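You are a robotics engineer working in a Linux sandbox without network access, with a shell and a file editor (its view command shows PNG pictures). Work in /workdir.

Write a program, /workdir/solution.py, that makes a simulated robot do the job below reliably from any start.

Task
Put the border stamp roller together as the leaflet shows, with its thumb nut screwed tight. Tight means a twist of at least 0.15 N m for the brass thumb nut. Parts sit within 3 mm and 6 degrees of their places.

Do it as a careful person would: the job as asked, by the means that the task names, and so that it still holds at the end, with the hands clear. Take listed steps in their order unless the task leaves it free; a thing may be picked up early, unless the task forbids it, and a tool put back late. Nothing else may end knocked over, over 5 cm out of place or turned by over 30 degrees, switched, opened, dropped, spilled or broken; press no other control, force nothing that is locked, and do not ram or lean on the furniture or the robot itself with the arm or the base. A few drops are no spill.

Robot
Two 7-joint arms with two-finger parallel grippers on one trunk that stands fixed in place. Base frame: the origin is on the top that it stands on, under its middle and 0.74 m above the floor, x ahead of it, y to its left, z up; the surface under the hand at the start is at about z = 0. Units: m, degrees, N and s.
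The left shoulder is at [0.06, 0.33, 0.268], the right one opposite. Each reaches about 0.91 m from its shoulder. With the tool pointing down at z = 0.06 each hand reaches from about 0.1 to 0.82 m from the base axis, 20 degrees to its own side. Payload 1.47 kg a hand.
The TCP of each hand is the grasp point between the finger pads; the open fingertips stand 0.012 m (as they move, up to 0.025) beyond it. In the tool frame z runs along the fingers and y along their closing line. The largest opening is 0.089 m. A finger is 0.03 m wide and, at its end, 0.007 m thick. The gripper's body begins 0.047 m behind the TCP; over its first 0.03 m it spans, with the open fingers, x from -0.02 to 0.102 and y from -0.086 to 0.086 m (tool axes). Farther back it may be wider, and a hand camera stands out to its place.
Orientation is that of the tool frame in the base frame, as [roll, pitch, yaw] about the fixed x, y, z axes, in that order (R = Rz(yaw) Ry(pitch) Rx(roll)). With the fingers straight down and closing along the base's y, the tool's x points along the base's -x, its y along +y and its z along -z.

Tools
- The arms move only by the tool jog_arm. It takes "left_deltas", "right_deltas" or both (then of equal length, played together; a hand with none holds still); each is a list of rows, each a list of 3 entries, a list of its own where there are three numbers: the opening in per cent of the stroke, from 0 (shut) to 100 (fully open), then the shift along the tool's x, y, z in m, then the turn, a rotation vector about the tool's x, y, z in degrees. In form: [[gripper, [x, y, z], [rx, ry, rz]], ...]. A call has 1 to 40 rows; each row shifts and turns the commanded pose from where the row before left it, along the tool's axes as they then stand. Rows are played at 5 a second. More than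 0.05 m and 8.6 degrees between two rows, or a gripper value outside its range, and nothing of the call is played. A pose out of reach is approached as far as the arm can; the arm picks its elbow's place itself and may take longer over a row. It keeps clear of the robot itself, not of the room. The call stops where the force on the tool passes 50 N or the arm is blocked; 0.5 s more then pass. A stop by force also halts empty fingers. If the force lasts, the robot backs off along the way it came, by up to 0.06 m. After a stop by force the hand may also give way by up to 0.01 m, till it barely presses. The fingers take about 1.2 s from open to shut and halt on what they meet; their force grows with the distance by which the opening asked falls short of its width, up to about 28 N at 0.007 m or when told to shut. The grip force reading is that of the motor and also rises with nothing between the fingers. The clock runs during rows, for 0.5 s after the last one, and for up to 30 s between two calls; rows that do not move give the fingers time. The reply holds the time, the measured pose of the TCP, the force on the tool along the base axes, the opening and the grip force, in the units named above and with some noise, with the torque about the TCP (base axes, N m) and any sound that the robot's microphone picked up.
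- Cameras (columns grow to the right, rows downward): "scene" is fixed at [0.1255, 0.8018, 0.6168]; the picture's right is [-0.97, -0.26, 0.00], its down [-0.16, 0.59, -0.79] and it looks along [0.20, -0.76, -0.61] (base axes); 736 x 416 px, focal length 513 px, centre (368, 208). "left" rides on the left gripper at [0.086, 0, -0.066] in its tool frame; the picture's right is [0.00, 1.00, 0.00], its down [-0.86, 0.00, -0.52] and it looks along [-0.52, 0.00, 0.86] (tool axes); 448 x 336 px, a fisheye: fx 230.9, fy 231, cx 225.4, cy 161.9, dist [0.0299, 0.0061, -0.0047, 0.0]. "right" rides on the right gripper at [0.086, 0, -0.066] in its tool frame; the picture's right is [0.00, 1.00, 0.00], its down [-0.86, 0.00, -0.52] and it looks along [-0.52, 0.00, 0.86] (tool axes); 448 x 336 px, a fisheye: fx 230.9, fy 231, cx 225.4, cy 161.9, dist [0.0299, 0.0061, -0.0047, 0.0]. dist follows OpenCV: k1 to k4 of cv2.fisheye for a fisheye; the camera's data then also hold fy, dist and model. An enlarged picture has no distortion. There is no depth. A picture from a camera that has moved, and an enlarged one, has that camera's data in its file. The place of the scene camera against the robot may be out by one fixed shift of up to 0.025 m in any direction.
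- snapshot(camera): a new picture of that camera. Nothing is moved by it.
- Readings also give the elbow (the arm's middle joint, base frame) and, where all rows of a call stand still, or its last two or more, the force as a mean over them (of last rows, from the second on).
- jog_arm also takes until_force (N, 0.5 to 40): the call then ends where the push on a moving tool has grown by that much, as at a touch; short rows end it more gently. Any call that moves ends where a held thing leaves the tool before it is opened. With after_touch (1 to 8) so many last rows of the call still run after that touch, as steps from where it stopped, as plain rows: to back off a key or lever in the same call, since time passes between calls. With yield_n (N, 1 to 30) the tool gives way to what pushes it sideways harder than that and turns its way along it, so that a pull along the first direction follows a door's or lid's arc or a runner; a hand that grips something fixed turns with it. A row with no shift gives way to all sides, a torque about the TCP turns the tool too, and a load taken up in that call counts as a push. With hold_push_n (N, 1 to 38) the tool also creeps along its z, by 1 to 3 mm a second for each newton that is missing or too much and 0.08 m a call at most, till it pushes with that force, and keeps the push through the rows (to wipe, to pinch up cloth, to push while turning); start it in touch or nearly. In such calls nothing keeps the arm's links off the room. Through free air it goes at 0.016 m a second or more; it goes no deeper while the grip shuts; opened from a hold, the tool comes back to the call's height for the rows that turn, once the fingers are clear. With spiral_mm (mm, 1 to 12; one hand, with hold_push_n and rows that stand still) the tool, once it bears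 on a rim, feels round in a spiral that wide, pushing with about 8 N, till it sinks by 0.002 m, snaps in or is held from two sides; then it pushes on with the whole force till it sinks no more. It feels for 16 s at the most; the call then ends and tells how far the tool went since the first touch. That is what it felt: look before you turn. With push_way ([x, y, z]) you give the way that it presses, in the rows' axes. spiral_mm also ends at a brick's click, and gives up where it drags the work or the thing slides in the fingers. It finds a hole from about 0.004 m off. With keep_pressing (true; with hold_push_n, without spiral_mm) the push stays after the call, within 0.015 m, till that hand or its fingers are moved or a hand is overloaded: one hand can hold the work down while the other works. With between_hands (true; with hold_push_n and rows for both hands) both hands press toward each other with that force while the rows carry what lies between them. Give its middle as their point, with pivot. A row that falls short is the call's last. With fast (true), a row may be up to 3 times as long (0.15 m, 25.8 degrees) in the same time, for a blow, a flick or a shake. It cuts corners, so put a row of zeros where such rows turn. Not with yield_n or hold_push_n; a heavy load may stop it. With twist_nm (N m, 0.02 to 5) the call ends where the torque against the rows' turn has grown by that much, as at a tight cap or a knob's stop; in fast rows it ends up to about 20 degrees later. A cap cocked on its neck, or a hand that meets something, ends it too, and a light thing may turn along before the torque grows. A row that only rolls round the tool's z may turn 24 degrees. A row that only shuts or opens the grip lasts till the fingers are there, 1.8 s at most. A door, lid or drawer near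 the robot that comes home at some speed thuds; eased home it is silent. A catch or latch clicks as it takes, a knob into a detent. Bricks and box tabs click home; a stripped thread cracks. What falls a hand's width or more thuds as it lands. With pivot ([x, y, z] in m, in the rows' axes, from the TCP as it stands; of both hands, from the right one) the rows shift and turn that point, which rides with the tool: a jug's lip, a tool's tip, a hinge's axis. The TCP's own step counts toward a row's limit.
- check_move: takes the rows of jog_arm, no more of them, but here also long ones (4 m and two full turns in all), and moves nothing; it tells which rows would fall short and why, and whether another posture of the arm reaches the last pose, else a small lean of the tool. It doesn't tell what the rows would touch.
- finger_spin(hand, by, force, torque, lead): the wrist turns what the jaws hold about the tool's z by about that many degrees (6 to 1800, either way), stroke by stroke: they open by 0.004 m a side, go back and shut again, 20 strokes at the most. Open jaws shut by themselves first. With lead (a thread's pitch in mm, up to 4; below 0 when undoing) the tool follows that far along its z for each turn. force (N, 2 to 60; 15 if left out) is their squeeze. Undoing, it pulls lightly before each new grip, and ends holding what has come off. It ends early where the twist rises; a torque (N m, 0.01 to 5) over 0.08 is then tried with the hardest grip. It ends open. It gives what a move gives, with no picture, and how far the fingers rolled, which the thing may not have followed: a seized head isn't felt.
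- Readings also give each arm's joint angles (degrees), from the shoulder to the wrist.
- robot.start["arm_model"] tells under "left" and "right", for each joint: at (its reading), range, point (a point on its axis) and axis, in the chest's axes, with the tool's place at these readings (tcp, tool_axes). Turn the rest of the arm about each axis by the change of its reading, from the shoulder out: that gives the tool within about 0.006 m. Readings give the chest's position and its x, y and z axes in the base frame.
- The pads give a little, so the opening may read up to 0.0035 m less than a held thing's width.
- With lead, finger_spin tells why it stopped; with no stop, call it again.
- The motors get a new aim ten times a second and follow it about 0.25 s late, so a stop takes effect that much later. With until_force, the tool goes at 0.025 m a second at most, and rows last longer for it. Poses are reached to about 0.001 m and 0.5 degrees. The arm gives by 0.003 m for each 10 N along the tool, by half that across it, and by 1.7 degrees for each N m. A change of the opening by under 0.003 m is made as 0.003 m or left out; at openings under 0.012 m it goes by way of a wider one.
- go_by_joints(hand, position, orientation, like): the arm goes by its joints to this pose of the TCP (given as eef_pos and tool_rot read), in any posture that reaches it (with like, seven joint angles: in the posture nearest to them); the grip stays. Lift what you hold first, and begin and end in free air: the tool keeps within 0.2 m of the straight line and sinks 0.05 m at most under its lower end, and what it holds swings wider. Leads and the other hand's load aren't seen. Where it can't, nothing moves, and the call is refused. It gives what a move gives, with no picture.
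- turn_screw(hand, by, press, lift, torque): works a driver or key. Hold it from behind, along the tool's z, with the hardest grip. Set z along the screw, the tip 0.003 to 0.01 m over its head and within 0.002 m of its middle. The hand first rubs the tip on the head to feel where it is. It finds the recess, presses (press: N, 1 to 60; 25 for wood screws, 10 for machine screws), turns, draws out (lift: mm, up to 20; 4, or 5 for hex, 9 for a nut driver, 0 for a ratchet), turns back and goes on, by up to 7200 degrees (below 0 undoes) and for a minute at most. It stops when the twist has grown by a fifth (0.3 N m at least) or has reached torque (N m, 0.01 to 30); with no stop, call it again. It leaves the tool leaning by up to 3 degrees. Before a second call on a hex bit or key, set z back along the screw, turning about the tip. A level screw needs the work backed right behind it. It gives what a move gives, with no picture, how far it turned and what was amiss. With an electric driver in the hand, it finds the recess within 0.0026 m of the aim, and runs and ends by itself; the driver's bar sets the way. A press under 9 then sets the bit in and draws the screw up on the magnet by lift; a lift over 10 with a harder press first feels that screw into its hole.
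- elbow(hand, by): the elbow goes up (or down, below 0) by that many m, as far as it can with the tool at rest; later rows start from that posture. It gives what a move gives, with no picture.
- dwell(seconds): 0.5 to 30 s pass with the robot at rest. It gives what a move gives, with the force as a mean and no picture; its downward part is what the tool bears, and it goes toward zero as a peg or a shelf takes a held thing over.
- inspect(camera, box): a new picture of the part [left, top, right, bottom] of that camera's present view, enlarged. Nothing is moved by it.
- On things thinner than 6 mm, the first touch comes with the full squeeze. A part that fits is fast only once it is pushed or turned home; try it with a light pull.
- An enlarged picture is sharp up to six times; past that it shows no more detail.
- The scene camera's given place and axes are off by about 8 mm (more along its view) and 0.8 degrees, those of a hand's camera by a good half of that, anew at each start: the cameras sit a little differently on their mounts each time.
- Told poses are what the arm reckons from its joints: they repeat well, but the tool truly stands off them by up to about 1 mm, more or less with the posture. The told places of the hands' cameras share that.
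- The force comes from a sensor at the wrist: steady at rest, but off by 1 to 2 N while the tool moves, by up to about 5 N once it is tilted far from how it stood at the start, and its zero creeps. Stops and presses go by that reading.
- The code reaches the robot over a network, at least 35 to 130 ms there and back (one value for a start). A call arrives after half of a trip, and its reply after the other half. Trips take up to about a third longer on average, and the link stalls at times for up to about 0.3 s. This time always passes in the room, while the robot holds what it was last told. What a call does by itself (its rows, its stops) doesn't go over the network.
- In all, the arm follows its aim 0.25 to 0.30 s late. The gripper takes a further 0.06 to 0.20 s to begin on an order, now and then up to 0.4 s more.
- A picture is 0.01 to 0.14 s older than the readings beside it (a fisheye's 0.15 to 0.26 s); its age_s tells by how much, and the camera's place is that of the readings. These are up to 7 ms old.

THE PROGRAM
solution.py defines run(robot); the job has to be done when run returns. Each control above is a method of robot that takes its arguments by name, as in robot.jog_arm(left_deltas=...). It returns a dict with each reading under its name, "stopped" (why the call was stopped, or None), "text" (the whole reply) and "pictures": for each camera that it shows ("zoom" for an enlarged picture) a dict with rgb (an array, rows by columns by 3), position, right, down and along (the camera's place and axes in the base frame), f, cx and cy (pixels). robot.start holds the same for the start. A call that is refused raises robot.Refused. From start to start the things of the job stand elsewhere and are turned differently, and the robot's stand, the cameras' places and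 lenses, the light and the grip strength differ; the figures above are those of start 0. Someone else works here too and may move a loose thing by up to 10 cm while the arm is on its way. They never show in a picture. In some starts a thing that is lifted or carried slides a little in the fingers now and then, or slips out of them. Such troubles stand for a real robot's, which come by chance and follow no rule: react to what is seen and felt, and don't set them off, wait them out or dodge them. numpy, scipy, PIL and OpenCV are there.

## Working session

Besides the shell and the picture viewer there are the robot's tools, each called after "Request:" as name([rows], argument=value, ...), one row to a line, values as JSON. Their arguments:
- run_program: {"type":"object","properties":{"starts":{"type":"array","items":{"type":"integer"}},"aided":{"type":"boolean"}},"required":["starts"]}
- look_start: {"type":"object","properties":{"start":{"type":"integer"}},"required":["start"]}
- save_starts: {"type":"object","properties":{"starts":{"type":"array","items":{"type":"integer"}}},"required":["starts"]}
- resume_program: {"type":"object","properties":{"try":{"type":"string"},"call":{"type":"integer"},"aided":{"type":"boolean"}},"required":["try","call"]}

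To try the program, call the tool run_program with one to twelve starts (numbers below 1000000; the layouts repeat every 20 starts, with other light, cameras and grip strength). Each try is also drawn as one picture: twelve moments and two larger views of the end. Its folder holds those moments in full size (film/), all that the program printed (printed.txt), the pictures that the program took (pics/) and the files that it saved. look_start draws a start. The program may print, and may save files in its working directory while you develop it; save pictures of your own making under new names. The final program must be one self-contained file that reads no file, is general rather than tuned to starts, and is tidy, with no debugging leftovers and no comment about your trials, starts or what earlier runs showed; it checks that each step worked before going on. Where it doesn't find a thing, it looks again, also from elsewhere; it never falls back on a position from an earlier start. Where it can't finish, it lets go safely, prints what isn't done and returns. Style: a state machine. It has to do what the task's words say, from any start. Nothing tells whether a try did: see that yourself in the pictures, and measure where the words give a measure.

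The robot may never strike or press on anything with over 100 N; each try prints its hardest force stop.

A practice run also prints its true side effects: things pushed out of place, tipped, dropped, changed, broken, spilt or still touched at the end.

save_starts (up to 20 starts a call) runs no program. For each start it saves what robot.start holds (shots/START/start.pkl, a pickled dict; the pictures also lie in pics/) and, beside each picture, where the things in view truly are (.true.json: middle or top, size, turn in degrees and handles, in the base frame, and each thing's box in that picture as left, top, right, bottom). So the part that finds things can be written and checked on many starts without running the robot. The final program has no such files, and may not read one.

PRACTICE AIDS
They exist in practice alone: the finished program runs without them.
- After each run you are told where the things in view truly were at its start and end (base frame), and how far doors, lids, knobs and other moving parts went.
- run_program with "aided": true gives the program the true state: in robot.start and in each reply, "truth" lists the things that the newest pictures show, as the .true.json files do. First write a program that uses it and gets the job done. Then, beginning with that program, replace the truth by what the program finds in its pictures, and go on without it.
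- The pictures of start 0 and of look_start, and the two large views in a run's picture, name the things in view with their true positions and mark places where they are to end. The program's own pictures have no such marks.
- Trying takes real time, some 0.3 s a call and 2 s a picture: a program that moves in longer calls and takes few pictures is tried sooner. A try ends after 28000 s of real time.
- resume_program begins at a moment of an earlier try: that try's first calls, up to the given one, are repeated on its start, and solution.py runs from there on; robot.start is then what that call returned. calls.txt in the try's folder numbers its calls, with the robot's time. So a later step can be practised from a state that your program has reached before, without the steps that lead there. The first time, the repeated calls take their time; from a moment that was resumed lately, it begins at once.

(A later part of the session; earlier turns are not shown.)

```bash
cd /workdir/dev; cat src/c_vision.py src/d_parts.py src/e_bench.py
```

```text
# ---------------------------------------------------------------- outlines and their fit to pictures

MM = 0.001

# How the colour changes outward across an edge; ANY takes every change.
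ANY, LIGHTER, DARKER = (0, 0, 0), (0.33, 0.33, 0.33), (-0.33, -0.33, -0.33)
OFF_PINK, OFF_TEAL, OFF_YELLOW, OFF_GREY = (-1, 1, 0), (1, -1, 0), (-1, 0, 1), (1, 0, -1)


def edge(points, along, tone):
    """Rows of point (given in mm), direction and tone; seen from above, the inside is on the left."""
    return np.hstack(np.broadcast_arrays(np.array(points) * MM, along, np.array(tone, float)))


def line(start, end, tone, count=12):
    along = np.subtract(end, start)
    return edge(np.linspace(start, end, count), along / norm(along), tone)


def ring(radius, z, tone, x=0.0, count=40, middle=0.0, span=360.0):
    angles = np.radians(middle + span * ((np.arange(count) + 0.5) / count - 0.5))
    outward = np.stack([np.cos(angles), np.sin(angles), 0 * angles], 1)
    return edge(radius * outward + [x, 0, z], np.cross(UP, outward), tone)


def oblong(start, end, half_width, z, tone, counts):
    """The sides of a rectangle along x, without its corners."""
    half = np.vstack([line((3 - (end - start) / 2, -half_width, z), ((end - start) / 2 - 3, -half_width, z), tone, counts[0]),
                      line(((end - start) / 2, 3 - half_width, z), ((end - start) / 2, half_width - 3, z), tone, counts[1])])
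    return moved(np.vstack([half, moved(half, flat((0, 0, 0), 180))]), pose(((start + end) / 2 * MM, 0, 0)))


def faces(edges, eye):
    """Whether the wall under each point of an outline faces the eye."""
    return (np.cross(edges[:, 3:6], UP) * (eye - edges[:, :3])).sum(1) > 0


def silhouette(edges, depth, eye):
    """The outline of a solid that reaches down from these edges by the depth (mm)."""
    return edges - np.outer(faces(edges, eye), np.eye(9)[2] * depth * MM)


def post(radius, bottom, top, eye, count=10):
    """The two sides of an upright cylinder."""
    side = radius * np.cross(UP, eye) / norm(eye[:2])
    if norm(eye[:2]) < 0.2 * eye[2]:
        return np.empty((0, 9))
    return np.vstack([line(side + UP * bottom, side + UP * top, ANY, count),
                      line(-side + UP * top, -side + UP * bottom, ANY, count)])


def moved(edges, frame):
    return np.hstack([apply(frame, edges[:, :3]), edges[:, 3:6] @ frame[:3, :3].T, edges[:, 6:]])


def offset_poses(offsets):
    """Poses from rows of shift (mm) and turn (degrees)."""
    frames = np.tile(np.eye(4), (len(offsets), 1, 1))
    frames[:, :3, :3] = Rotation.from_rotvec(offsets[:, 3:], degrees=True).as_matrix()
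    frames[:, :3, 3] = offsets[:, :3] * MM
    return frames


def to_pixels(lens, rays):
    """Where rays (camera axes) fall in a plain or a fisheye picture."""
    aside, depth = rays[..., :2], rays[..., 2:]
    if lens.get("model") == "fisheye":
        radius = np.maximum(norm(aside)[..., None], 1e-9)
        angle = np.arctan2(radius, depth)
        plane = aside / radius * angle * np.polyval([*lens["dist"][::-1], 1], np.minimum(angle, 1.3) ** 2)
    else:
        plane = aside / np.maximum(depth, 1e-3)
    return plane * lens["f"] + [lens["cx"] - 0.5, lens["cy"] - 0.5]


class View:
    """A picture and the pose of the camera that took it."""

    def __init__(self, picture, camera):
        self.lens, self.camera = picture, camera
        image = picture["rgb"].astype(np.float32)
        self.images = {blur: cv2.GaussianBlur(image, (0, 0), blur) for blur in (1, 3)}

    def project(self, points):
        return to_pixels(self.lens, apply(inverse(self.camera), points))

    def holds(self, pixels, margin=3):
        return ((pixels > margin) & (pixels < np.array(self.images[1].shape[1::-1]) - 1 - margin)).all(-1)

    def colours(self, pixels, blur=1):
        """The colours at a two-dimensional array of pixels."""
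        return cv2.remap(self.images[blur], np.clip(pixels, -9, 9999).astype(np.float32), None,
                         cv2.INTER_LINEAR, borderMode=cv2.BORDER_REPLICATE)

    def trace(self, edges, frames):
        """The pixels and outward normals of the edges, for each of the poses."""
        turns, places = frames[:, :3, :3].transpose(0, 2, 1), frames[:, None, :3, 3]
        pixels = self.project(edges[:, :3] @ turns + places)
        along = self.project((edges[:, :3] + 0.1 * MM * edges[:, 3:6]) @ turns + places) - pixels
        return pixels, along[..., ::-1] * [-1, 1] / (norm(along)[..., None] + 1e-9)

    def contrast(self, pixels, normals, tones, blur=1):
        """How strongly the colour changes across the pixels in the way that the tones expect."""
        change = self.colours(pixels + blur * normals, blur) - self.colours(pixels - blur * normals, blur)
        return np.where(tones.any(-1), (change * tones).sum(-1), 0.5 * norm(change))

    def edge_offsets(self, pixels, normals, tones, reach):
        """How far along each normal the edge lies, and whether there is one."""
        steps = np.arange(-reach, reach + 0.1, 0.5)
        profile = self.contrast(pixels + steps[:, None, None] * normals, normals, tones)
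        peak = (profile * (1 - 0.4 * (steps[:, None] / reach) ** 2)).argmax(0).clip(1, len(steps) - 2)
        before, top, after = (profile[peak + k, np.arange(len(pixels))] for k in (-1, 0, 1))
        finer = 0.25 * (before - after) / np.minimum(before - 2 * top + after, -1e-6)
        return steps[peak] + finer.clip(-1, 1), (np.abs(finer) < 1) & (top > 4) & self.holds(pixels)


Match = namedtuple("Match", "pose support")


def match(views, outline, guess, spread):
    """The pose near the guess at which the outline fits best, and the share of it that is seen.

    The spread tells how far to search along and about the guess's axes (mm, degrees).
    """
    spread = np.array(spread, float)
    sights = [(view, outline(apply(inverse(guess), view.camera[:3, 3]))) for view in views]
    offsets = np.random.default_rng(0).uniform(-1, 1, (1500, 6)) * spread
    frames, score = guess @ offset_poses(offsets), 0
    for view, edges in sights:
        contrast = view.contrast(*view.trace(edges[::2], frames), edges[::2, 6:], blur=3)
        score = score + (contrast / (np.abs(contrast) + 12)).sum(1)
    seeds = [np.zeros(6), *offsets[np.argsort(-score)[:4]]]
    return max((refine(sights, guess, seed, spread) for seed in seeds), key=lambda fit: fit.support)


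def refine(sights, guess, offset, spread):
    nudges = np.vstack([np.zeros(6), 0.01 * np.eye(6)])
    for reach in (8, 6, 4, 3, 3, 3):
        frames, rates, misses, found, shown = guess @ offset_poses(offset + nudges), [], [], [], 0
        for view, edges in sights:
            pixels, normals = view.trace(edges, frames)
            miss, seen = view.edge_offsets(pixels[0], normals[0], edges[:, 6:], reach)
            rates.append(((pixels[1:] - pixels[0]) * normals[0]).sum(-1).T / 0.01)
            misses.append(miss)
            found.append(seen)
            shown += view.holds(pixels[0]).sum()
        rates, misses, found = np.vstack(rates), np.hstack(misses), np.hstack(found)
        step, stiffness = np.zeros(6), (3 / spread) ** 2
        for _ in range(4):
            weights = found / (1 + ((misses - rates @ step) / (0.25 * reach)) ** 2) ** 2
            step = np.linalg.solve(rates.T @ (weights[:, None] * rates) + np.diag(stiffness),
                                   rates.T @ (weights * misses) - stiffness * offset)
        offset = offset + step
    support = (found / (1 + (misses - rates @ step) ** 4)).sum() / max(shown, len(found) / len(sights))
    return Match(guess @ offset_poses(offset[None])[0], support)


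def box_round(frame, reach, height):
    """Points round an upright cylinder on the frame."""
    return apply(frame, np.vstack([ring(reach / MM, z, ANY, count=8)[:, :3] for z in (0, height / MM)]))


def finger_outline(eye):
    """The edges of the open fingers that the hand's camera sees against the background."""
    corners = np.array([[-14.25, 44.4, -24], [-14.36, 44.4, 7], [-10, 44.4, 10.45], [11, 44.4, 10.45],
                        [14, 47.5, 11.55], [14, 51, 11.55], [15, 52.17, 9], [15, 52.2, 1],
                        [8, 58.37, -6], [8, 58.5, -25]]).reshape(-1, 2, 3)
    return np.vstack([line(end, start, LIGHTER, 16) for start, end in corners]
                     + [line(start, end, LIGHTER, 16) for start, end in corners * [1, -1, 1]])


class Camera:
    """The camera on a hand."""

    def __init__(self, arm):
        self.arm, self.lens = arm, arm.cell.robot.start["pictures"][arm.side]
        told = pose(self.lens["position"])
        told[:3, :3] = Rotation.from_matrix(
            np.transpose([self.lens[axis] for axis in ("right", "down", "along")])).as_matrix()
        self.mount, self.calibrated = inverse(arm.pose) @ told, False

    def wide(self):
        self.arm.settle()
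        picture = self.arm.cell.call("snapshot", camera=self.arm.side)["pictures"][self.arm.side]
        return View(picture, self.arm.pose @ self.mount)

    def zoom(self, points):
        """An enlarged picture that holds the points."""
        self.arm.settle()
        camera, size = self.arm.pose @ self.mount, np.array(self.lens["rgb"].shape[1::-1])
        pixels = to_pixels(self.lens, apply(inverse(camera), points))
        low = np.clip(pixels.min(0) - 4, 0, size - 40)
        high = np.clip(pixels.max(0) + 4, low + 40, size)
        reply = self.arm.cell.call("inspect", camera=self.arm.side, box=[int(v) for v in (*low, *high)])
        return View(reply["pictures"]["zoom"], camera)

    def calibrate(self):
        """Finds how the camera truly sits on the hand, from its view of the open fingers."""
        tool = self.arm.pose
        corners = apply(tool, finger_outline(None)[:, :3])
        views = [self.zoom(np.vstack([half + margin * MM for margin in np.vstack([6 * np.eye(3), -6 * np.eye(3)])]))
                 for half in np.split(corners, 2)]
        fit = match(views, finger_outline, tool, (6, 6, 6, 0.6, 0.6, 0.6))
        fit = match(views, finger_outline, fit.pose, (2, 2, 2, 1, 1, 1))
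        if fit.support < 0.6:
            raise Setback(f"the {self.arm.side} camera does not see its fingers clearly")
        self.mount, self.calibrated = inverse(fit.pose) @ tool @ self.mount, True


# ---------------------------------------------------------------- the roller's parts
# A part's frame lies in the middle of its underside. The handle's lies under the axle, with x
# toward the grip. Outlines serve for measuring, sketches for the rough search.

STUD_TOP, PIN_X, BLOCK_TOP, BLOCK_WIDTH, GRIP_WIDTH = 0.049, 0.052, 0.033, 0.0214, 0.026
NUT_HOME, THREAD_PITCH_MM = 0.037, 1.0


def wheel_outline(height, tone):
    return lambda eye: np.vstack([ring(22.42, height - 0.65, tone, count=80),
                                  ring(5.24, height, ANY, count=24)])


def spacer_outline(eye):
    return np.vstack([silhouette(ring(10.9, 5.4, LIGHTER, count=60), 4.7, eye), ring(5.27, 6, ANY, count=30)])


def nut_outline(eye):
    rim = ring(11.64, 13.2, OFF_YELLOW, count=48)
    flanks = rim.copy()
    flanks[:, 3:6] += 0.45 * np.cross(rim[:, 3:6], UP) * np.tile([[-1], [1]], (24, 1))
    flanks[:, 2] = silhouette(rim, 8.5, eye)[:, 2]
    return np.vstack([flanks, ring(3.36, 14, ANY, count=28)])


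def plate_outline(eye):
    half = np.vstack([line((-32, -11.05, 4), (32, -11.05, 4), ANY, 24),
                      line((39.05, -5, 4), (39.05, 5, 4), ANY, 8), ring(3.14, 4, ANY, x=26, count=24)])
    return np.vstack([half, moved(half, flat((0, 0, 0), 180))])


Sketch = namedtuple("Sketch", "edges contrast yaws")
Part = namedtuple("Part", "name outline sketch width length height seat tip")

# The seat is where a part comes to rest on the handle (the nut: on the start of the thread); the
# tip is the height of the fingertips over its underside.
PINK = Part("pink wheel", wheel_outline(12, OFF_PINK), Sketch(ring(22, 12, OFF_PINK, count=16), 0.2, [0]),
            0.052, 0.052, 0.012, pose((0, 0, 0.004)), 0.002)
SPACER = Part("spacer", spacer_outline, Sketch(ring(11, 6, LIGHTER, count=12), 0.3, [0]),
              0.022, 0.022, 0.006, pose((0, 0, 0.016)), -0.0005)
TEAL = Part("teal wheel", wheel_outline(10, OFF_TEAL), Sketch(ring(22, 10, OFF_TEAL, count=16), 0.2, [0]),
            0.052, 0.052, 0.010, pose((0, 0, 0.022)), 0.002)
PLATE = Part("side plate", plate_outline,
             Sketch(np.vstack([oblong(-39, 39, 11, 4, OFF_GREY, (8, 3)),
                               *(ring(3, 4, np.divide(LIGHTER, 4), x=x, count=6) for x in (-26, 26))]),
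                    0.02, range(0, 180, 6)),
             0.022, 0.078, 0.004, pose((PIN_X / 2, 0, BLOCK_TOP)), -0.001)
NUT = Part("thumb nut", nut_outline, Sketch(ring(12, 12, OFF_YELLOW, count=12), 0.3, [0]),
           0.024, 0.024, 0.014, pose((0, 0, 0.043)), 0.003)
PARTS = (PINK, SPACER, TEAL, PLATE, NUT)

HANDLE_SKETCH = Sketch(np.vstack([oblong(38, 66, 11, 30, OFF_GREY, (3, 3)),
                                  line((80, -13, 14), (165, -13, 14), OFF_YELLOW, 6),
                                  line((165, 13, 14), (80, 13, 14), OFF_YELLOW, 6),
                                  ring(13, 14, OFF_YELLOW, x=165, count=3, span=150)]), 0.05, range(0, 360, 4))
TRAY_SKETCH = Sketch(oblong(-84, 84, 94, 10, OFF_GREY, (8, 8)), 0.15, range(0, 180, 3))
LEAFLET_SKETCH = Sketch(np.vstack([line((0, 205, 3), (0, -205, 3), OFF_GREY, 24),
                                   line((10, -210, 18), (30, -210, 48), OFF_GREY, 3),
                                   line((30, 210, 48), (10, 210, 18), OFF_GREY, 3)]), 0.15, np.arange(-36, 36, 1.5))


def roller_outline(fitted):
    """The outline of the handle with so many parts on it."""
    def outline(eye):
        edges = [ring(2.87, 40, DARKER, x=51.95, count=20)]
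        if fitted == 0:
            edges += [ring(16, 4, OFF_GREY, middle=180, span=180), line((1, -16, 4), (34, -13.5, 4), OFF_GREY),
                      line((34, 13.5, 4), (1, 16, 4), OFF_GREY)]
        else:
            top = PARTS[min(fitted, 4) - 1]
            edges.append(moved(top.outline(apply(inverse(top.seat), eye)), top.seat))
        if fitted < 4:
            block = oblong(38.3, 65.6, 10.7, 32.1, LIGHTER, (12, 12))
            edges.append(block[~faces(block, eye)])
        else:
            edges.append(ring(22.42, 31.35, OFF_TEAL, middle=180, span=280))
        if fitted < 5:
            return np.vstack([*edges, ring(2.0, 49, ANY, count=16), post(2.9, 39, 46, eye)])
        edges = np.vstack(edges)
        return edges[norm(edges[:, :2]) > 0.018]
    return outline


# ---------------------------------------------------------------- the rough search of the table

class Plan:
    """The table as seen from above, made from a wide picture."""

    CELL, BORDER = 0.002, 112

    def __init__(self, view):
        self.view, self.layers = view, {}
        self.ground = np.indices((510, 760)).transpose(1, 2, 0) * self.CELL + [-0.19, -0.67]
        inner = self.ground[self.BORDER:-self.BORDER, self.BORDER:-self.BORDER]
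        self.places = np.dstack([inner, 0 * inner[..., 0]])
        self.open = view.holds(view.project(self.places))

    def layer(self, z, tone):
        """The log colours on a level, weighed by a tone, so that shadows and colour casts drop out."""
        key = (z, *tone)
        if key not in self.layers:
            points = np.dstack([self.ground, np.full(self.ground.shape[:2], z)])
            self.layers[key] = np.log(self.view.colours(self.view.project(points)) + 10) @ np.float32(tone)
        return self.layers[key]

    def votes(self, edges, contrast):
        """For each place, how well the edges agree with the picture there (at most 1)."""
        total, (rows, columns) = 0, self.open.shape
        for edge_row in edges:
            layer = self.layer(round(edge_row[2], 3), edge_row[6:])
            across = 0.003 * np.cross(edge_row[3:6], UP)[:2]
            outer, inner = (layer[i:i + rows, j:j + columns] for i, j in
                            np.round((edge_row[:2] + [across, -across]) / self.CELL).astype(int) + self.BORDER)
            total = total + (outer - inner) / (np.abs(outer - inner) + contrast)
        return total / len(edges)

    def candidates(self, sketch, z=0.0, apart=0.025):
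        """The poses at which the sketch fits the open part of the table, best first."""
        votes = np.array([self.votes(moved(sketch.edges, flat(UP * z, yaw)), sketch.contrast)
                          for yaw in sketch.yaws])
        score, best_yaw = np.where(self.open, votes.max(0), 0), votes.argmax(0)
        while score.max() > 0.33:
            cell = np.unravel_index(score.argmax(), score.shape)
            yield flat(self.places[cell] + UP * z, sketch.yaws[best_yaw[cell]])
            score[norm(self.places - self.places[cell]) < apart] = 0

    def close(self, frame, start, end, half_width):
        """Leaves a rectangle out of further searches."""
        self.open &= gap_to_oblong(self.places, frame, start, end, half_width) > 0


def gap_to_oblong(points, frame, start, end, half_width):
    """How far the points lie outside a rectangle along the frame's x."""
    local = apply(inverse(frame), points)
    return np.maximum(np.abs(local[..., 0] - (start + end) / 2) - (end - start) / 2,
                      np.abs(local[..., 1]) - half_width)


class Bench:
    """What lies where on the table, and the room that this leaves."""

    SEEN = 0.5

    def __init__(self, cell):
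        self.cell, self.camera = cell, cell.left.camera
        self.trays, self.handle, self.loose, self.fitted = [], None, {}, 0

    def sight_roller(self, guess, doubt):
        """The fit of the roller within the doubt (mm) of the guess."""
        guess = flat(guess[:3, 3] * [1, 1, 0] + UP * 0.0005, yaw_of(guess))
        view = self.camera.zoom(box_round(guess @ pose((0.022, 0, 0)), 0.048 + doubt * MM, STUD_TOP))
        return match([view], roller_outline(self.fitted), guess, (doubt, doubt, 1, 0.1, 0.1, 5))

    def sight_part(self, part, guess, spread):
        """The fit of a part within the spread (mm along x, y, z, degrees about x, y) of the guess."""
        view = self.camera.zoom(box_round(guess, part.length / 2 + (max(spread[:2]) + 2) * MM, part.height))
        return match([view], part.outline, guess, (*spread, 9 if part is PLATE or part is NUT else 0.1))

    def first_seen(self, fits):
        return next((fit.pose for fit in islice(fits, 6) if fit.support > self.SEEN), None)

    def find_fixtures(self, plan):
        self.cell.leaflet_foot = next(plan.candidates(LEAFLET_SKETCH), self.cell.leaflet_foot)
        self.trays = list(islice(plan.candidates(TRAY_SKETCH, apart=0.17), 2))

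    def find_roller_and(self, parts, plan):
        """Says whether the roller and the first of the parts were found."""
        plan.close(self.cell.leaflet_foot, -0.006, 1, LEAFLET_HALF_WIDTH + 0.02)
        for arm in (self.cell.left, self.cell.right):
            plan.close(pose(arm.chain.points[0]), -1, 0.07, 0.07)
        if self.handle is None:
            self.handle = self.first_seen(self.sight_roller(guess, 9) for guess in plan.candidates(HANDLE_SKETCH))
        if self.handle is not None:
            plan.close(self.handle, 0.038, 0.18, 0.014)
        for part in parts:
            if part.name not in self.loose:
                place = self.first_seen(self.sight_part(part, guess, (9, 9, 9, 0.3, 0.3))
                                        for guess in plan.candidates(part.sketch, 0.008))
                if place is None:
                    continue
                self.loose[part.name] = place
            plan.close(self.loose[part.name], -part.length / 2, part.length / 2, part.width / 2)
        return self.handle is not None and all(part.name in self.loose for part in parts[:1])

    def obstacles(self, but=None):
        """Points on the tray rims and round the loose parts."""
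        edges = [moved(oblong(-87, 87, 97, 0, ANY, (36, 40)), tray) for tray in self.trays]
        for part in PARTS:
            if part is not but and part.name in self.loose:
                shape = oblong(-39, 39, 11, 0, ANY, (16, 4)) if part is PLATE else ring(part.width / 2 / MM, 0, ANY)
                edges.append(moved(shape, self.loose[part.name]))
        return np.vstack([np.ones((1, 9)), *edges])[:, :3]

    def finger_room(self, part, place, headings, opening):
        """For each heading, the gap between the opened fingers round the part and other things."""
        points = self.obstacles(but=part)
        if not self.is_on_axle(part, place):
            points = np.vstack([points, apply(self.handle, oblong(-26, 178, 16, 0, ANY, (40, 6))[:, :3])])
        return np.array([gap_to_oblong(points, flat(place[:3, 3], heading), -0.015, 0.015, opening / 2 + 0.01).min()
                         for heading in headings])

    def free_place(self):
        """The spot of bare table that lies farthest from everything."""
        spots = np.array([(x, y, 0) for x in np.arange(0.2, 0.42, 0.01) for y in np.arange(-0.1, 0.3, 0.01)])
        gaps = [norm(spots[:, None, :2] - self.obstacles()[:, :2]).min(1),
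                -apply(inverse(self.cell.leaflet_foot), spots)[:, 0] - 0.04,
                norm((spots - self.cell.left.chain.points[0])[:, :2]) - 0.17,
                gap_to_oblong(spots, self.handle, -0.03, 0.18, 0.026),
                *(gap_to_oblong(spots, tray, -0.09, 0.09, 0.1) for tray in self.trays)]
        return pose(spots[np.min(gaps, 0).argmax()])

    def is_on_axle(self, part, place):
        return norm((place - self.handle @ part.seat)[:2, 3]) < 0.012

    def work_room(self, handle, points):
        """The least margin that a place of the handle leaves for both arms' work."""
        axle, yaw = handle[:3, 3], yaw_of(handle)
        before = -apply(inverse(self.cell.leaflet_foot) @ handle, [(0, 0, 0), (0.26, 0, 0)])[:, 0]
        return min(gap_to_oblong(points, handle, -0.03, 0.185, 0.042).min(), before[0] - 0.1, before[1] - 0.01,
                   axle[0] - 0.22, axle[1] - 0.04, norm((axle - self.cell.left.chain.points[0])[:2]) - 0.21,
                   (yaw + 85) * MM, (-10 - yaw) * MM)

    def best_workplace(self):
        points = self.obstacles()
        places = [flat((x, y, 0), yaw) for x in np.arange(0.23, 0.38, 0.01) for y in np.arange(0.05, 0.25, 0.01)
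                  for yaw in range(-80, -10, 5)]
        return max(places, key=lambda place: self.work_room(place, points))
```

```bash
cd /workdir; ls runs | tail -12; sed -n '/HOLD/,$p' runs/018_start43/dbg.txt | cut -c1-230
```

```text
015_start36
015_start37
015_start38
015_start39
016_start40
017_start41
018_start42
018_start43
018_start44
018_start45
018_start46
018_start47
[340] HOLD fitted=5
    v62 roller 0.78 at [242.  189.8   0.  -65.9   0. ] d [-0.2  0.1 -0.5 -0. ] 
    v63 roller 0.77 at [242.  189.8   0.  -65.9   0. ] d [-0.  -0.  -0.5  0. ] 
      [364] right jog_arm 12 {'until_force': 6.0} [303.4  53.3  28.3 -65.9  20. ] F [1.4 0.4 1.3] Tz 0.07 w 50.1  
      [366] right jog_arm 1 {} [303.3  53.3  28.8 -65.8  20. ] F [ 0.5 -0.1  4.5] Tz 0.16 w 26.1  
[366] SCREW fitted=5
    v64 roller 0.81 at [242.  189.9   0.  -66.1   0. ] d [-0.   0.  -0.5 -0.2] 
    v65 thumb nut 0.89 at [241.7 189.9  43.  -66.    0.1] d [-0.2 -0.3  3.   0.1]  true [242. 189.  43.] 167.0 0
      [369] left jog_arm 4 {'until_force': 4.0} [241.7 189.9  70.9 114.1   0. ] F [-0.2  0.4 -0.1] Tz 0.0 w 37.5  
      [421] left finger_spin 0 {'by': 900, 'lead': 1.0, 'torque': 0.22} [242.4 189.2  69.1 -66.1   0.4] F [ 0.   0.2 -0.1] Tz 0.01 w 35.7  900.0
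      [482] left finger_spin 0 {'by': 900, 'lead': 1.0, 'torque': 0.22} [241.9 188.9  67.5 -66.8   0.9] F [-0.4  0.5  0.4] Tz 0.01 w 35.7  900.0
      [520] left finger_spin 0 {'by': 900, 'lead': 1.0, 'torque': 0.22} [241.7 189.5  66.5 -63.2   0.8] F [-0.2  0.2  0.1] Tz 0.01 w 34.5 the twist at the wrist rose to the torque asked for 391.0
      [521] left jog_arm 1 {} [241.7 189.5  66.5 -63.2   0.8] F [-0.2  0.4  0.1] Tz 0.0 w 22.5  
      [522] left jog_arm 10 {'twist_nm': 0.22} [241.8 189.7  66.5 -64.5   0.7] F [-0.2  0.4  0.2] Tz -0.1 w 22.5 stopped in row 3 (left hand): the torque grew by the amount asked; the 
Screw: the thumb nut is not tight on the plate.
[525] RECOVER fitted=5
[545] SURVEY fitted=5
    v66 roller 0.84 at [242.9 189.    0.5 -66.    0. ] d [-1.  -5.1  0.   2. ] 
[553] HOLD fitted=5
    v67 roller 0.83 at [242.  189.6   0.  -66.    0. ] d [-0.9 -0.7 -0.5 -0. ] 
    v68 roller 0.83 at [242.1 189.6   0.  -66.    0. ] d [ 0.1  0.1 -0.5  0.1] 
      [588] right jog_arm 12 {'until_force': 6.0} [302.9  53.   28.1 -65.9  20.1] F [1.9 0.5 1.2] Tz 0.08 w 50.4  
      [589] right jog_arm 1 {} [302.3  53.1  29.  -65.8  20.1] F [0.7 0.  4. ] Tz 0.11 w 26.1  
[589] SCREW fitted=5
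    v69 roller 0.82 at [242.  189.5   0.1 -66.1   0. ] d [-0.  -0.1 -0.4 -0.2] 
    v70 thumb nut 0.87 at [242.  189.8  37.1 -64.1   0.1] d [-0.3  0.1 -2.9  2. ]  true [242. 188.  37.] 139.0 0
      [593] left jog_arm 5 {'until_force': 4.0} [241.9 189.6  65.1 113.8   0.2] F [0.1 0.  0.2] Tz 0.01 w 38.1  
      [604] left finger_spin 0 {'by': 900, 'lead': 1.0, 'torque': 0.22} [242.1 189.8  65.1 112.5   0.2] F [-0.1 -0.2  0.1] Tz 0.01 w 34.5 the twist at the wrist rose to the torque asked for 0.0
      [606] left jog_arm 1 {} [242.1 189.8  65.1 112.5   0.2] F [-0.1  0.1  0.2] Tz 0.01 w 22.5  
      [607] left jog_arm 10 {'twist_nm': 0.22} [242.1 189.8  65.1 111.7   0.2] F [-1.2 -0.3  1.9] Tz -0.02 w 21.9 stopped in row 3 (left hand): the torque grew by the amount asked; the 
Screw: the thumb nut is not tight on the plate.
[610] RECOVER fitted=5
[631] SURVEY fitted=5
    v71 roller 0.84 at [242.8 189.    0.5 -66.1   0. ] d [-1.  -5.2  0.   1.9] 
[641] HOLD fitted=5
    v72 roller 0.84 at [242.  189.4   0.  -66.1   0. ] d [-0.6 -0.6 -0.5 -0. ] 
    v73 roller 0.82 at [242.  189.4   0.  -66.    0. ] d [-0.   0.  -0.5  0.1] 
      [675] right jog_arm 12 {'until_force': 6.0} [302.5  52.5  27.5 -66.2  19.9] F [1.9 0.8 1.7] Tz 0.09 w 50.4  
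      [676] right jog_arm 1 {} [302.7  52.3  28.8 -66.2  20. ] F [1.8 1.1 4.4] Tz 0.01 w 26.1  
[676] SCREW fitted=5
    v74 roller 0.84 at [242.1 189.    0.  -66.2   0. ] d [ 0.4 -0.1 -0.5 -0.2] 
    v75 thumb nut 0.87 at [242.2 189.2  37.1 -68.3   0.1] d [-0.1  0.1 -2.9 -2.1]  true [242. 188.  37.] 134.0 0
      [680] left jog_arm 5 {'until_force': 4.0} [241.8 189.1  64.7 113.7   0.1] F [ 0.3 -0.4  0. ] Tz 0.01 w 38.4  
      [692] left finger_spin 0 {'by': 900, 'lead': 1.0, 'torque': 0.22} [241.7 189.4  64.5 110.4   0.1] F [-0.2 -0.2  0. ] Tz 0.01 w 34.5 the twist at the wrist rose to the torque asked for 1.0
      [693] left jog_arm 1 {} [241.8 189.4  64.5 110.4   0.1] F [0.1 0.2 0.3] Tz 0.02 w 22.5  
      [694] left jog_arm 10 {'twist_nm': 0.22} [241.8 189.4  64.5 109.7   0.1] F [-0.9 -0.3  0.8] Tz -0.18 w 21.9 stopped in row 3 (left hand): the torque grew by the amount asked; the 
    v76 roller 0.84 at [242.4 188.7   0.1 -66.1   0. ] d [ 0.4  0.1 -0.4  0.1] 
    v77 thumb nut 0.87 at [242.5 188.8  37.  -70.4   0. ] d [-0.1  0.1 -3.  -4.3]  true [242. 188.  37.] 132.0 0
[698] LEAVE fitted=5
The roller is together and its thumb nut is tight.
```

```bash
cd /workdir; ls runs/018_start43 | head -30; cat runs/018_start43/printed.txt | tail; grep -n "twist\|finger_spin" runs/018_start43/calls.txt | cut -c1-330 | tail -12; grep -h "twist_nm" runs/018_start4*/dbg.txt | cut -c1-150
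```

```text
calls.txt
dbg.txt
film
film.png
log.pkl
pics
printed.txt
solution.py
v001.jpg
v002.jpg
v003.jpg
v004.jpg
v005.jpg
v006.jpg
v007.jpg
v008.jpg
v009.jpg
v010.jpg
v011.jpg
v012.jpg
v013.jpg
v014.jpg
v015.jpg
v016.jpg
v017.jpg
v018.jpg
v019.jpg
v020.jpg
v021.jpg
v022.jpg
Screw: the thumb nut is not tight on the plate.
Screw: the thumb nut is not tight on the plate.
The roller is together and its thumb nut is tight.
306:306 421.4 s finger_spin
307:307 482.2 s finger_spin
308:308 519.6 s finger_spin
363:363 604.5 s finger_spin
420:420 691.8 s finger_spin
      [641] left jog_arm 10 {'twist_nm': 0.22} [ 226.6  106.6   65.2 -103.2    0.5] F [-0.5 -0.1  0. ] Tz -0.09 w 22.0 stopped in row 3 (left hand): t
      [749] left jog_arm 10 {'twist_nm': 0.22} [240.3 140.   65.4 112.2   0.3] F [-1.2 -0.6  0.2] Tz -0.09 w 24.0 stopped in row 3 (left hand): the to
      [832] left jog_arm 10 {'twist_nm': 0.22} [240.4 140.3  65.5 126.6   0.2] F [-1.2  0.3  1.6] Tz -0.05 w 22.0 stopped in row 3 (left hand): the to
      [918] left jog_arm 10 {'twist_nm': 0.22} [240.3 140.8  65.5 113.7   0.1] F [-0.5 -0.7  0. ] Tz -0.06 w 23.5 stopped in row 3 (left hand): the to
      [1000] left jog_arm 10 {'twist_nm': 0.22} [240.3 140.6  65.5 113.8   0.3] F [-0.9 -1.1  0.4] Tz -0.03 w 23.5 stopped in row 3 (left hand): the t
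      [1080] left jog_arm 10 {'twist_nm': 0.22} [240.5 140.6  65.4 114.1   0. ] F [-0.5 -0.1  0.9] Tz -0.05 w 23.5 stopped in row 3 (left hand): the t
      [1156] left jog_arm 10 {'twist_nm': 0.22} [240.7 140.2  65.6 113.8   0.3] F [-0.2 -0.3  0.3] Tz -0.04 w 23.5 stopped in row 2 (left hand): the t
      [1232] left jog_arm 10 {'twist_nm': 0.22} [240.7 141.   65.4 114.5   0.1] F [-1.1 -0.5  0.5] Tz 0.0 w 23.5 stopped in row 3 (left hand): the tor
      [1317] left jog_arm 10 {'twist_nm': 0.22} [241.5 140.5  64.9 113.2   0.2] F [-0.8 -0.4  0.5] Tz -0.04 w 23.5 stopped in row 3 (left hand): the t
      [1397] left jog_arm 10 {'twist_nm': 0.22} [241.7 141.3  65.5 113.4   0.1] F [-0.9 -0.2  0.1] Tz -0.01 w 23.5 stopped in row 3 (left hand): the t
      [1479] left jog_arm 10 {'twist_nm': 0.22} [241.8 141.6  65.7 113.1   0.1] F [-0.8 -0.3  0.2] Tz -0.03 w 23.5 stopped in row 3 (left hand): the t
      [1556] left jog_arm 10 {'twist_nm': 0.22} [241.8 141.1  65.8 113.1   0.2] F [-0.7 -0.4  0.3] Tz -0.02 w 23.5 stopped in row 3 (left hand): the t
      [522] left jog_arm 10 {'twist_nm': 0.22} [241.8 189.7  66.5 -64.5   0.7] F [-0.2  0.4  0.2] Tz -0.1 w 22.5 stopped in row 3 (left hand): the tor
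      [607] left jog_arm 10 {'twist_nm': 0.22} [242.1 189.8  65.1 111.7   0.2] F [-1.2 -0.3  1.9] Tz -0.02 w 21.9 stopped in row 3 (left hand): the to
      [694] left jog_arm 10 {'twist_nm': 0.22} [241.8 189.4  64.5 109.7   0.1] F [-0.9 -0.3  0.8] Tz -0.18 w 21.9 stopped in row 3 (left hand): the to
      [486] left jog_arm 10 {'twist_nm': 0.22} [296.2 217.4  62.9 -73.2   1.6] F [-0.8 -1.4 -0.2] Tz -0.18 w 22.0 stopped in row 3 (left hand): the to
      [522] left jog_arm 10 {'twist_nm': 0.22} [261.9 199.2  65.3 173.8   0.8] F [-0.6 -0.2  0.2] Tz -0.04 w 22.0 stopped in row 3 (left hand): the to
      [605] left jog_arm 10 {'twist_nm': 0.22} [262.4 198.2  65.4 -54.8   0. ] F [-0.4 -0.3  0.4] Tz -0.19 w 22.0 stopped in row 3 (left hand): the to
      [520] left jog_arm 10 {'twist_nm': 0.22} [258.2 130.   62.6 -89.1   0.5] F [-0.3 -0.1  1.1] Tz -0.12 w 22.0 stopped in row 3 (left hand): the to
      [605] left jog_arm 10 {'twist_nm': 0.22} [257.1 129.7  64.6 -57.5   0.2] F [ 0.2 -0.1  0.6] Tz 0.02 w 23.1 stopped in row 3 (left hand): the tor
      [690] left jog_arm 10 {'twist_nm': 0.22} [255.7 128.4  65.  -57.8   0.2] F [ 0.  -0.5  0.1] Tz -0.09 w 22.4 stopped in row 3 (left hand): the to
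```

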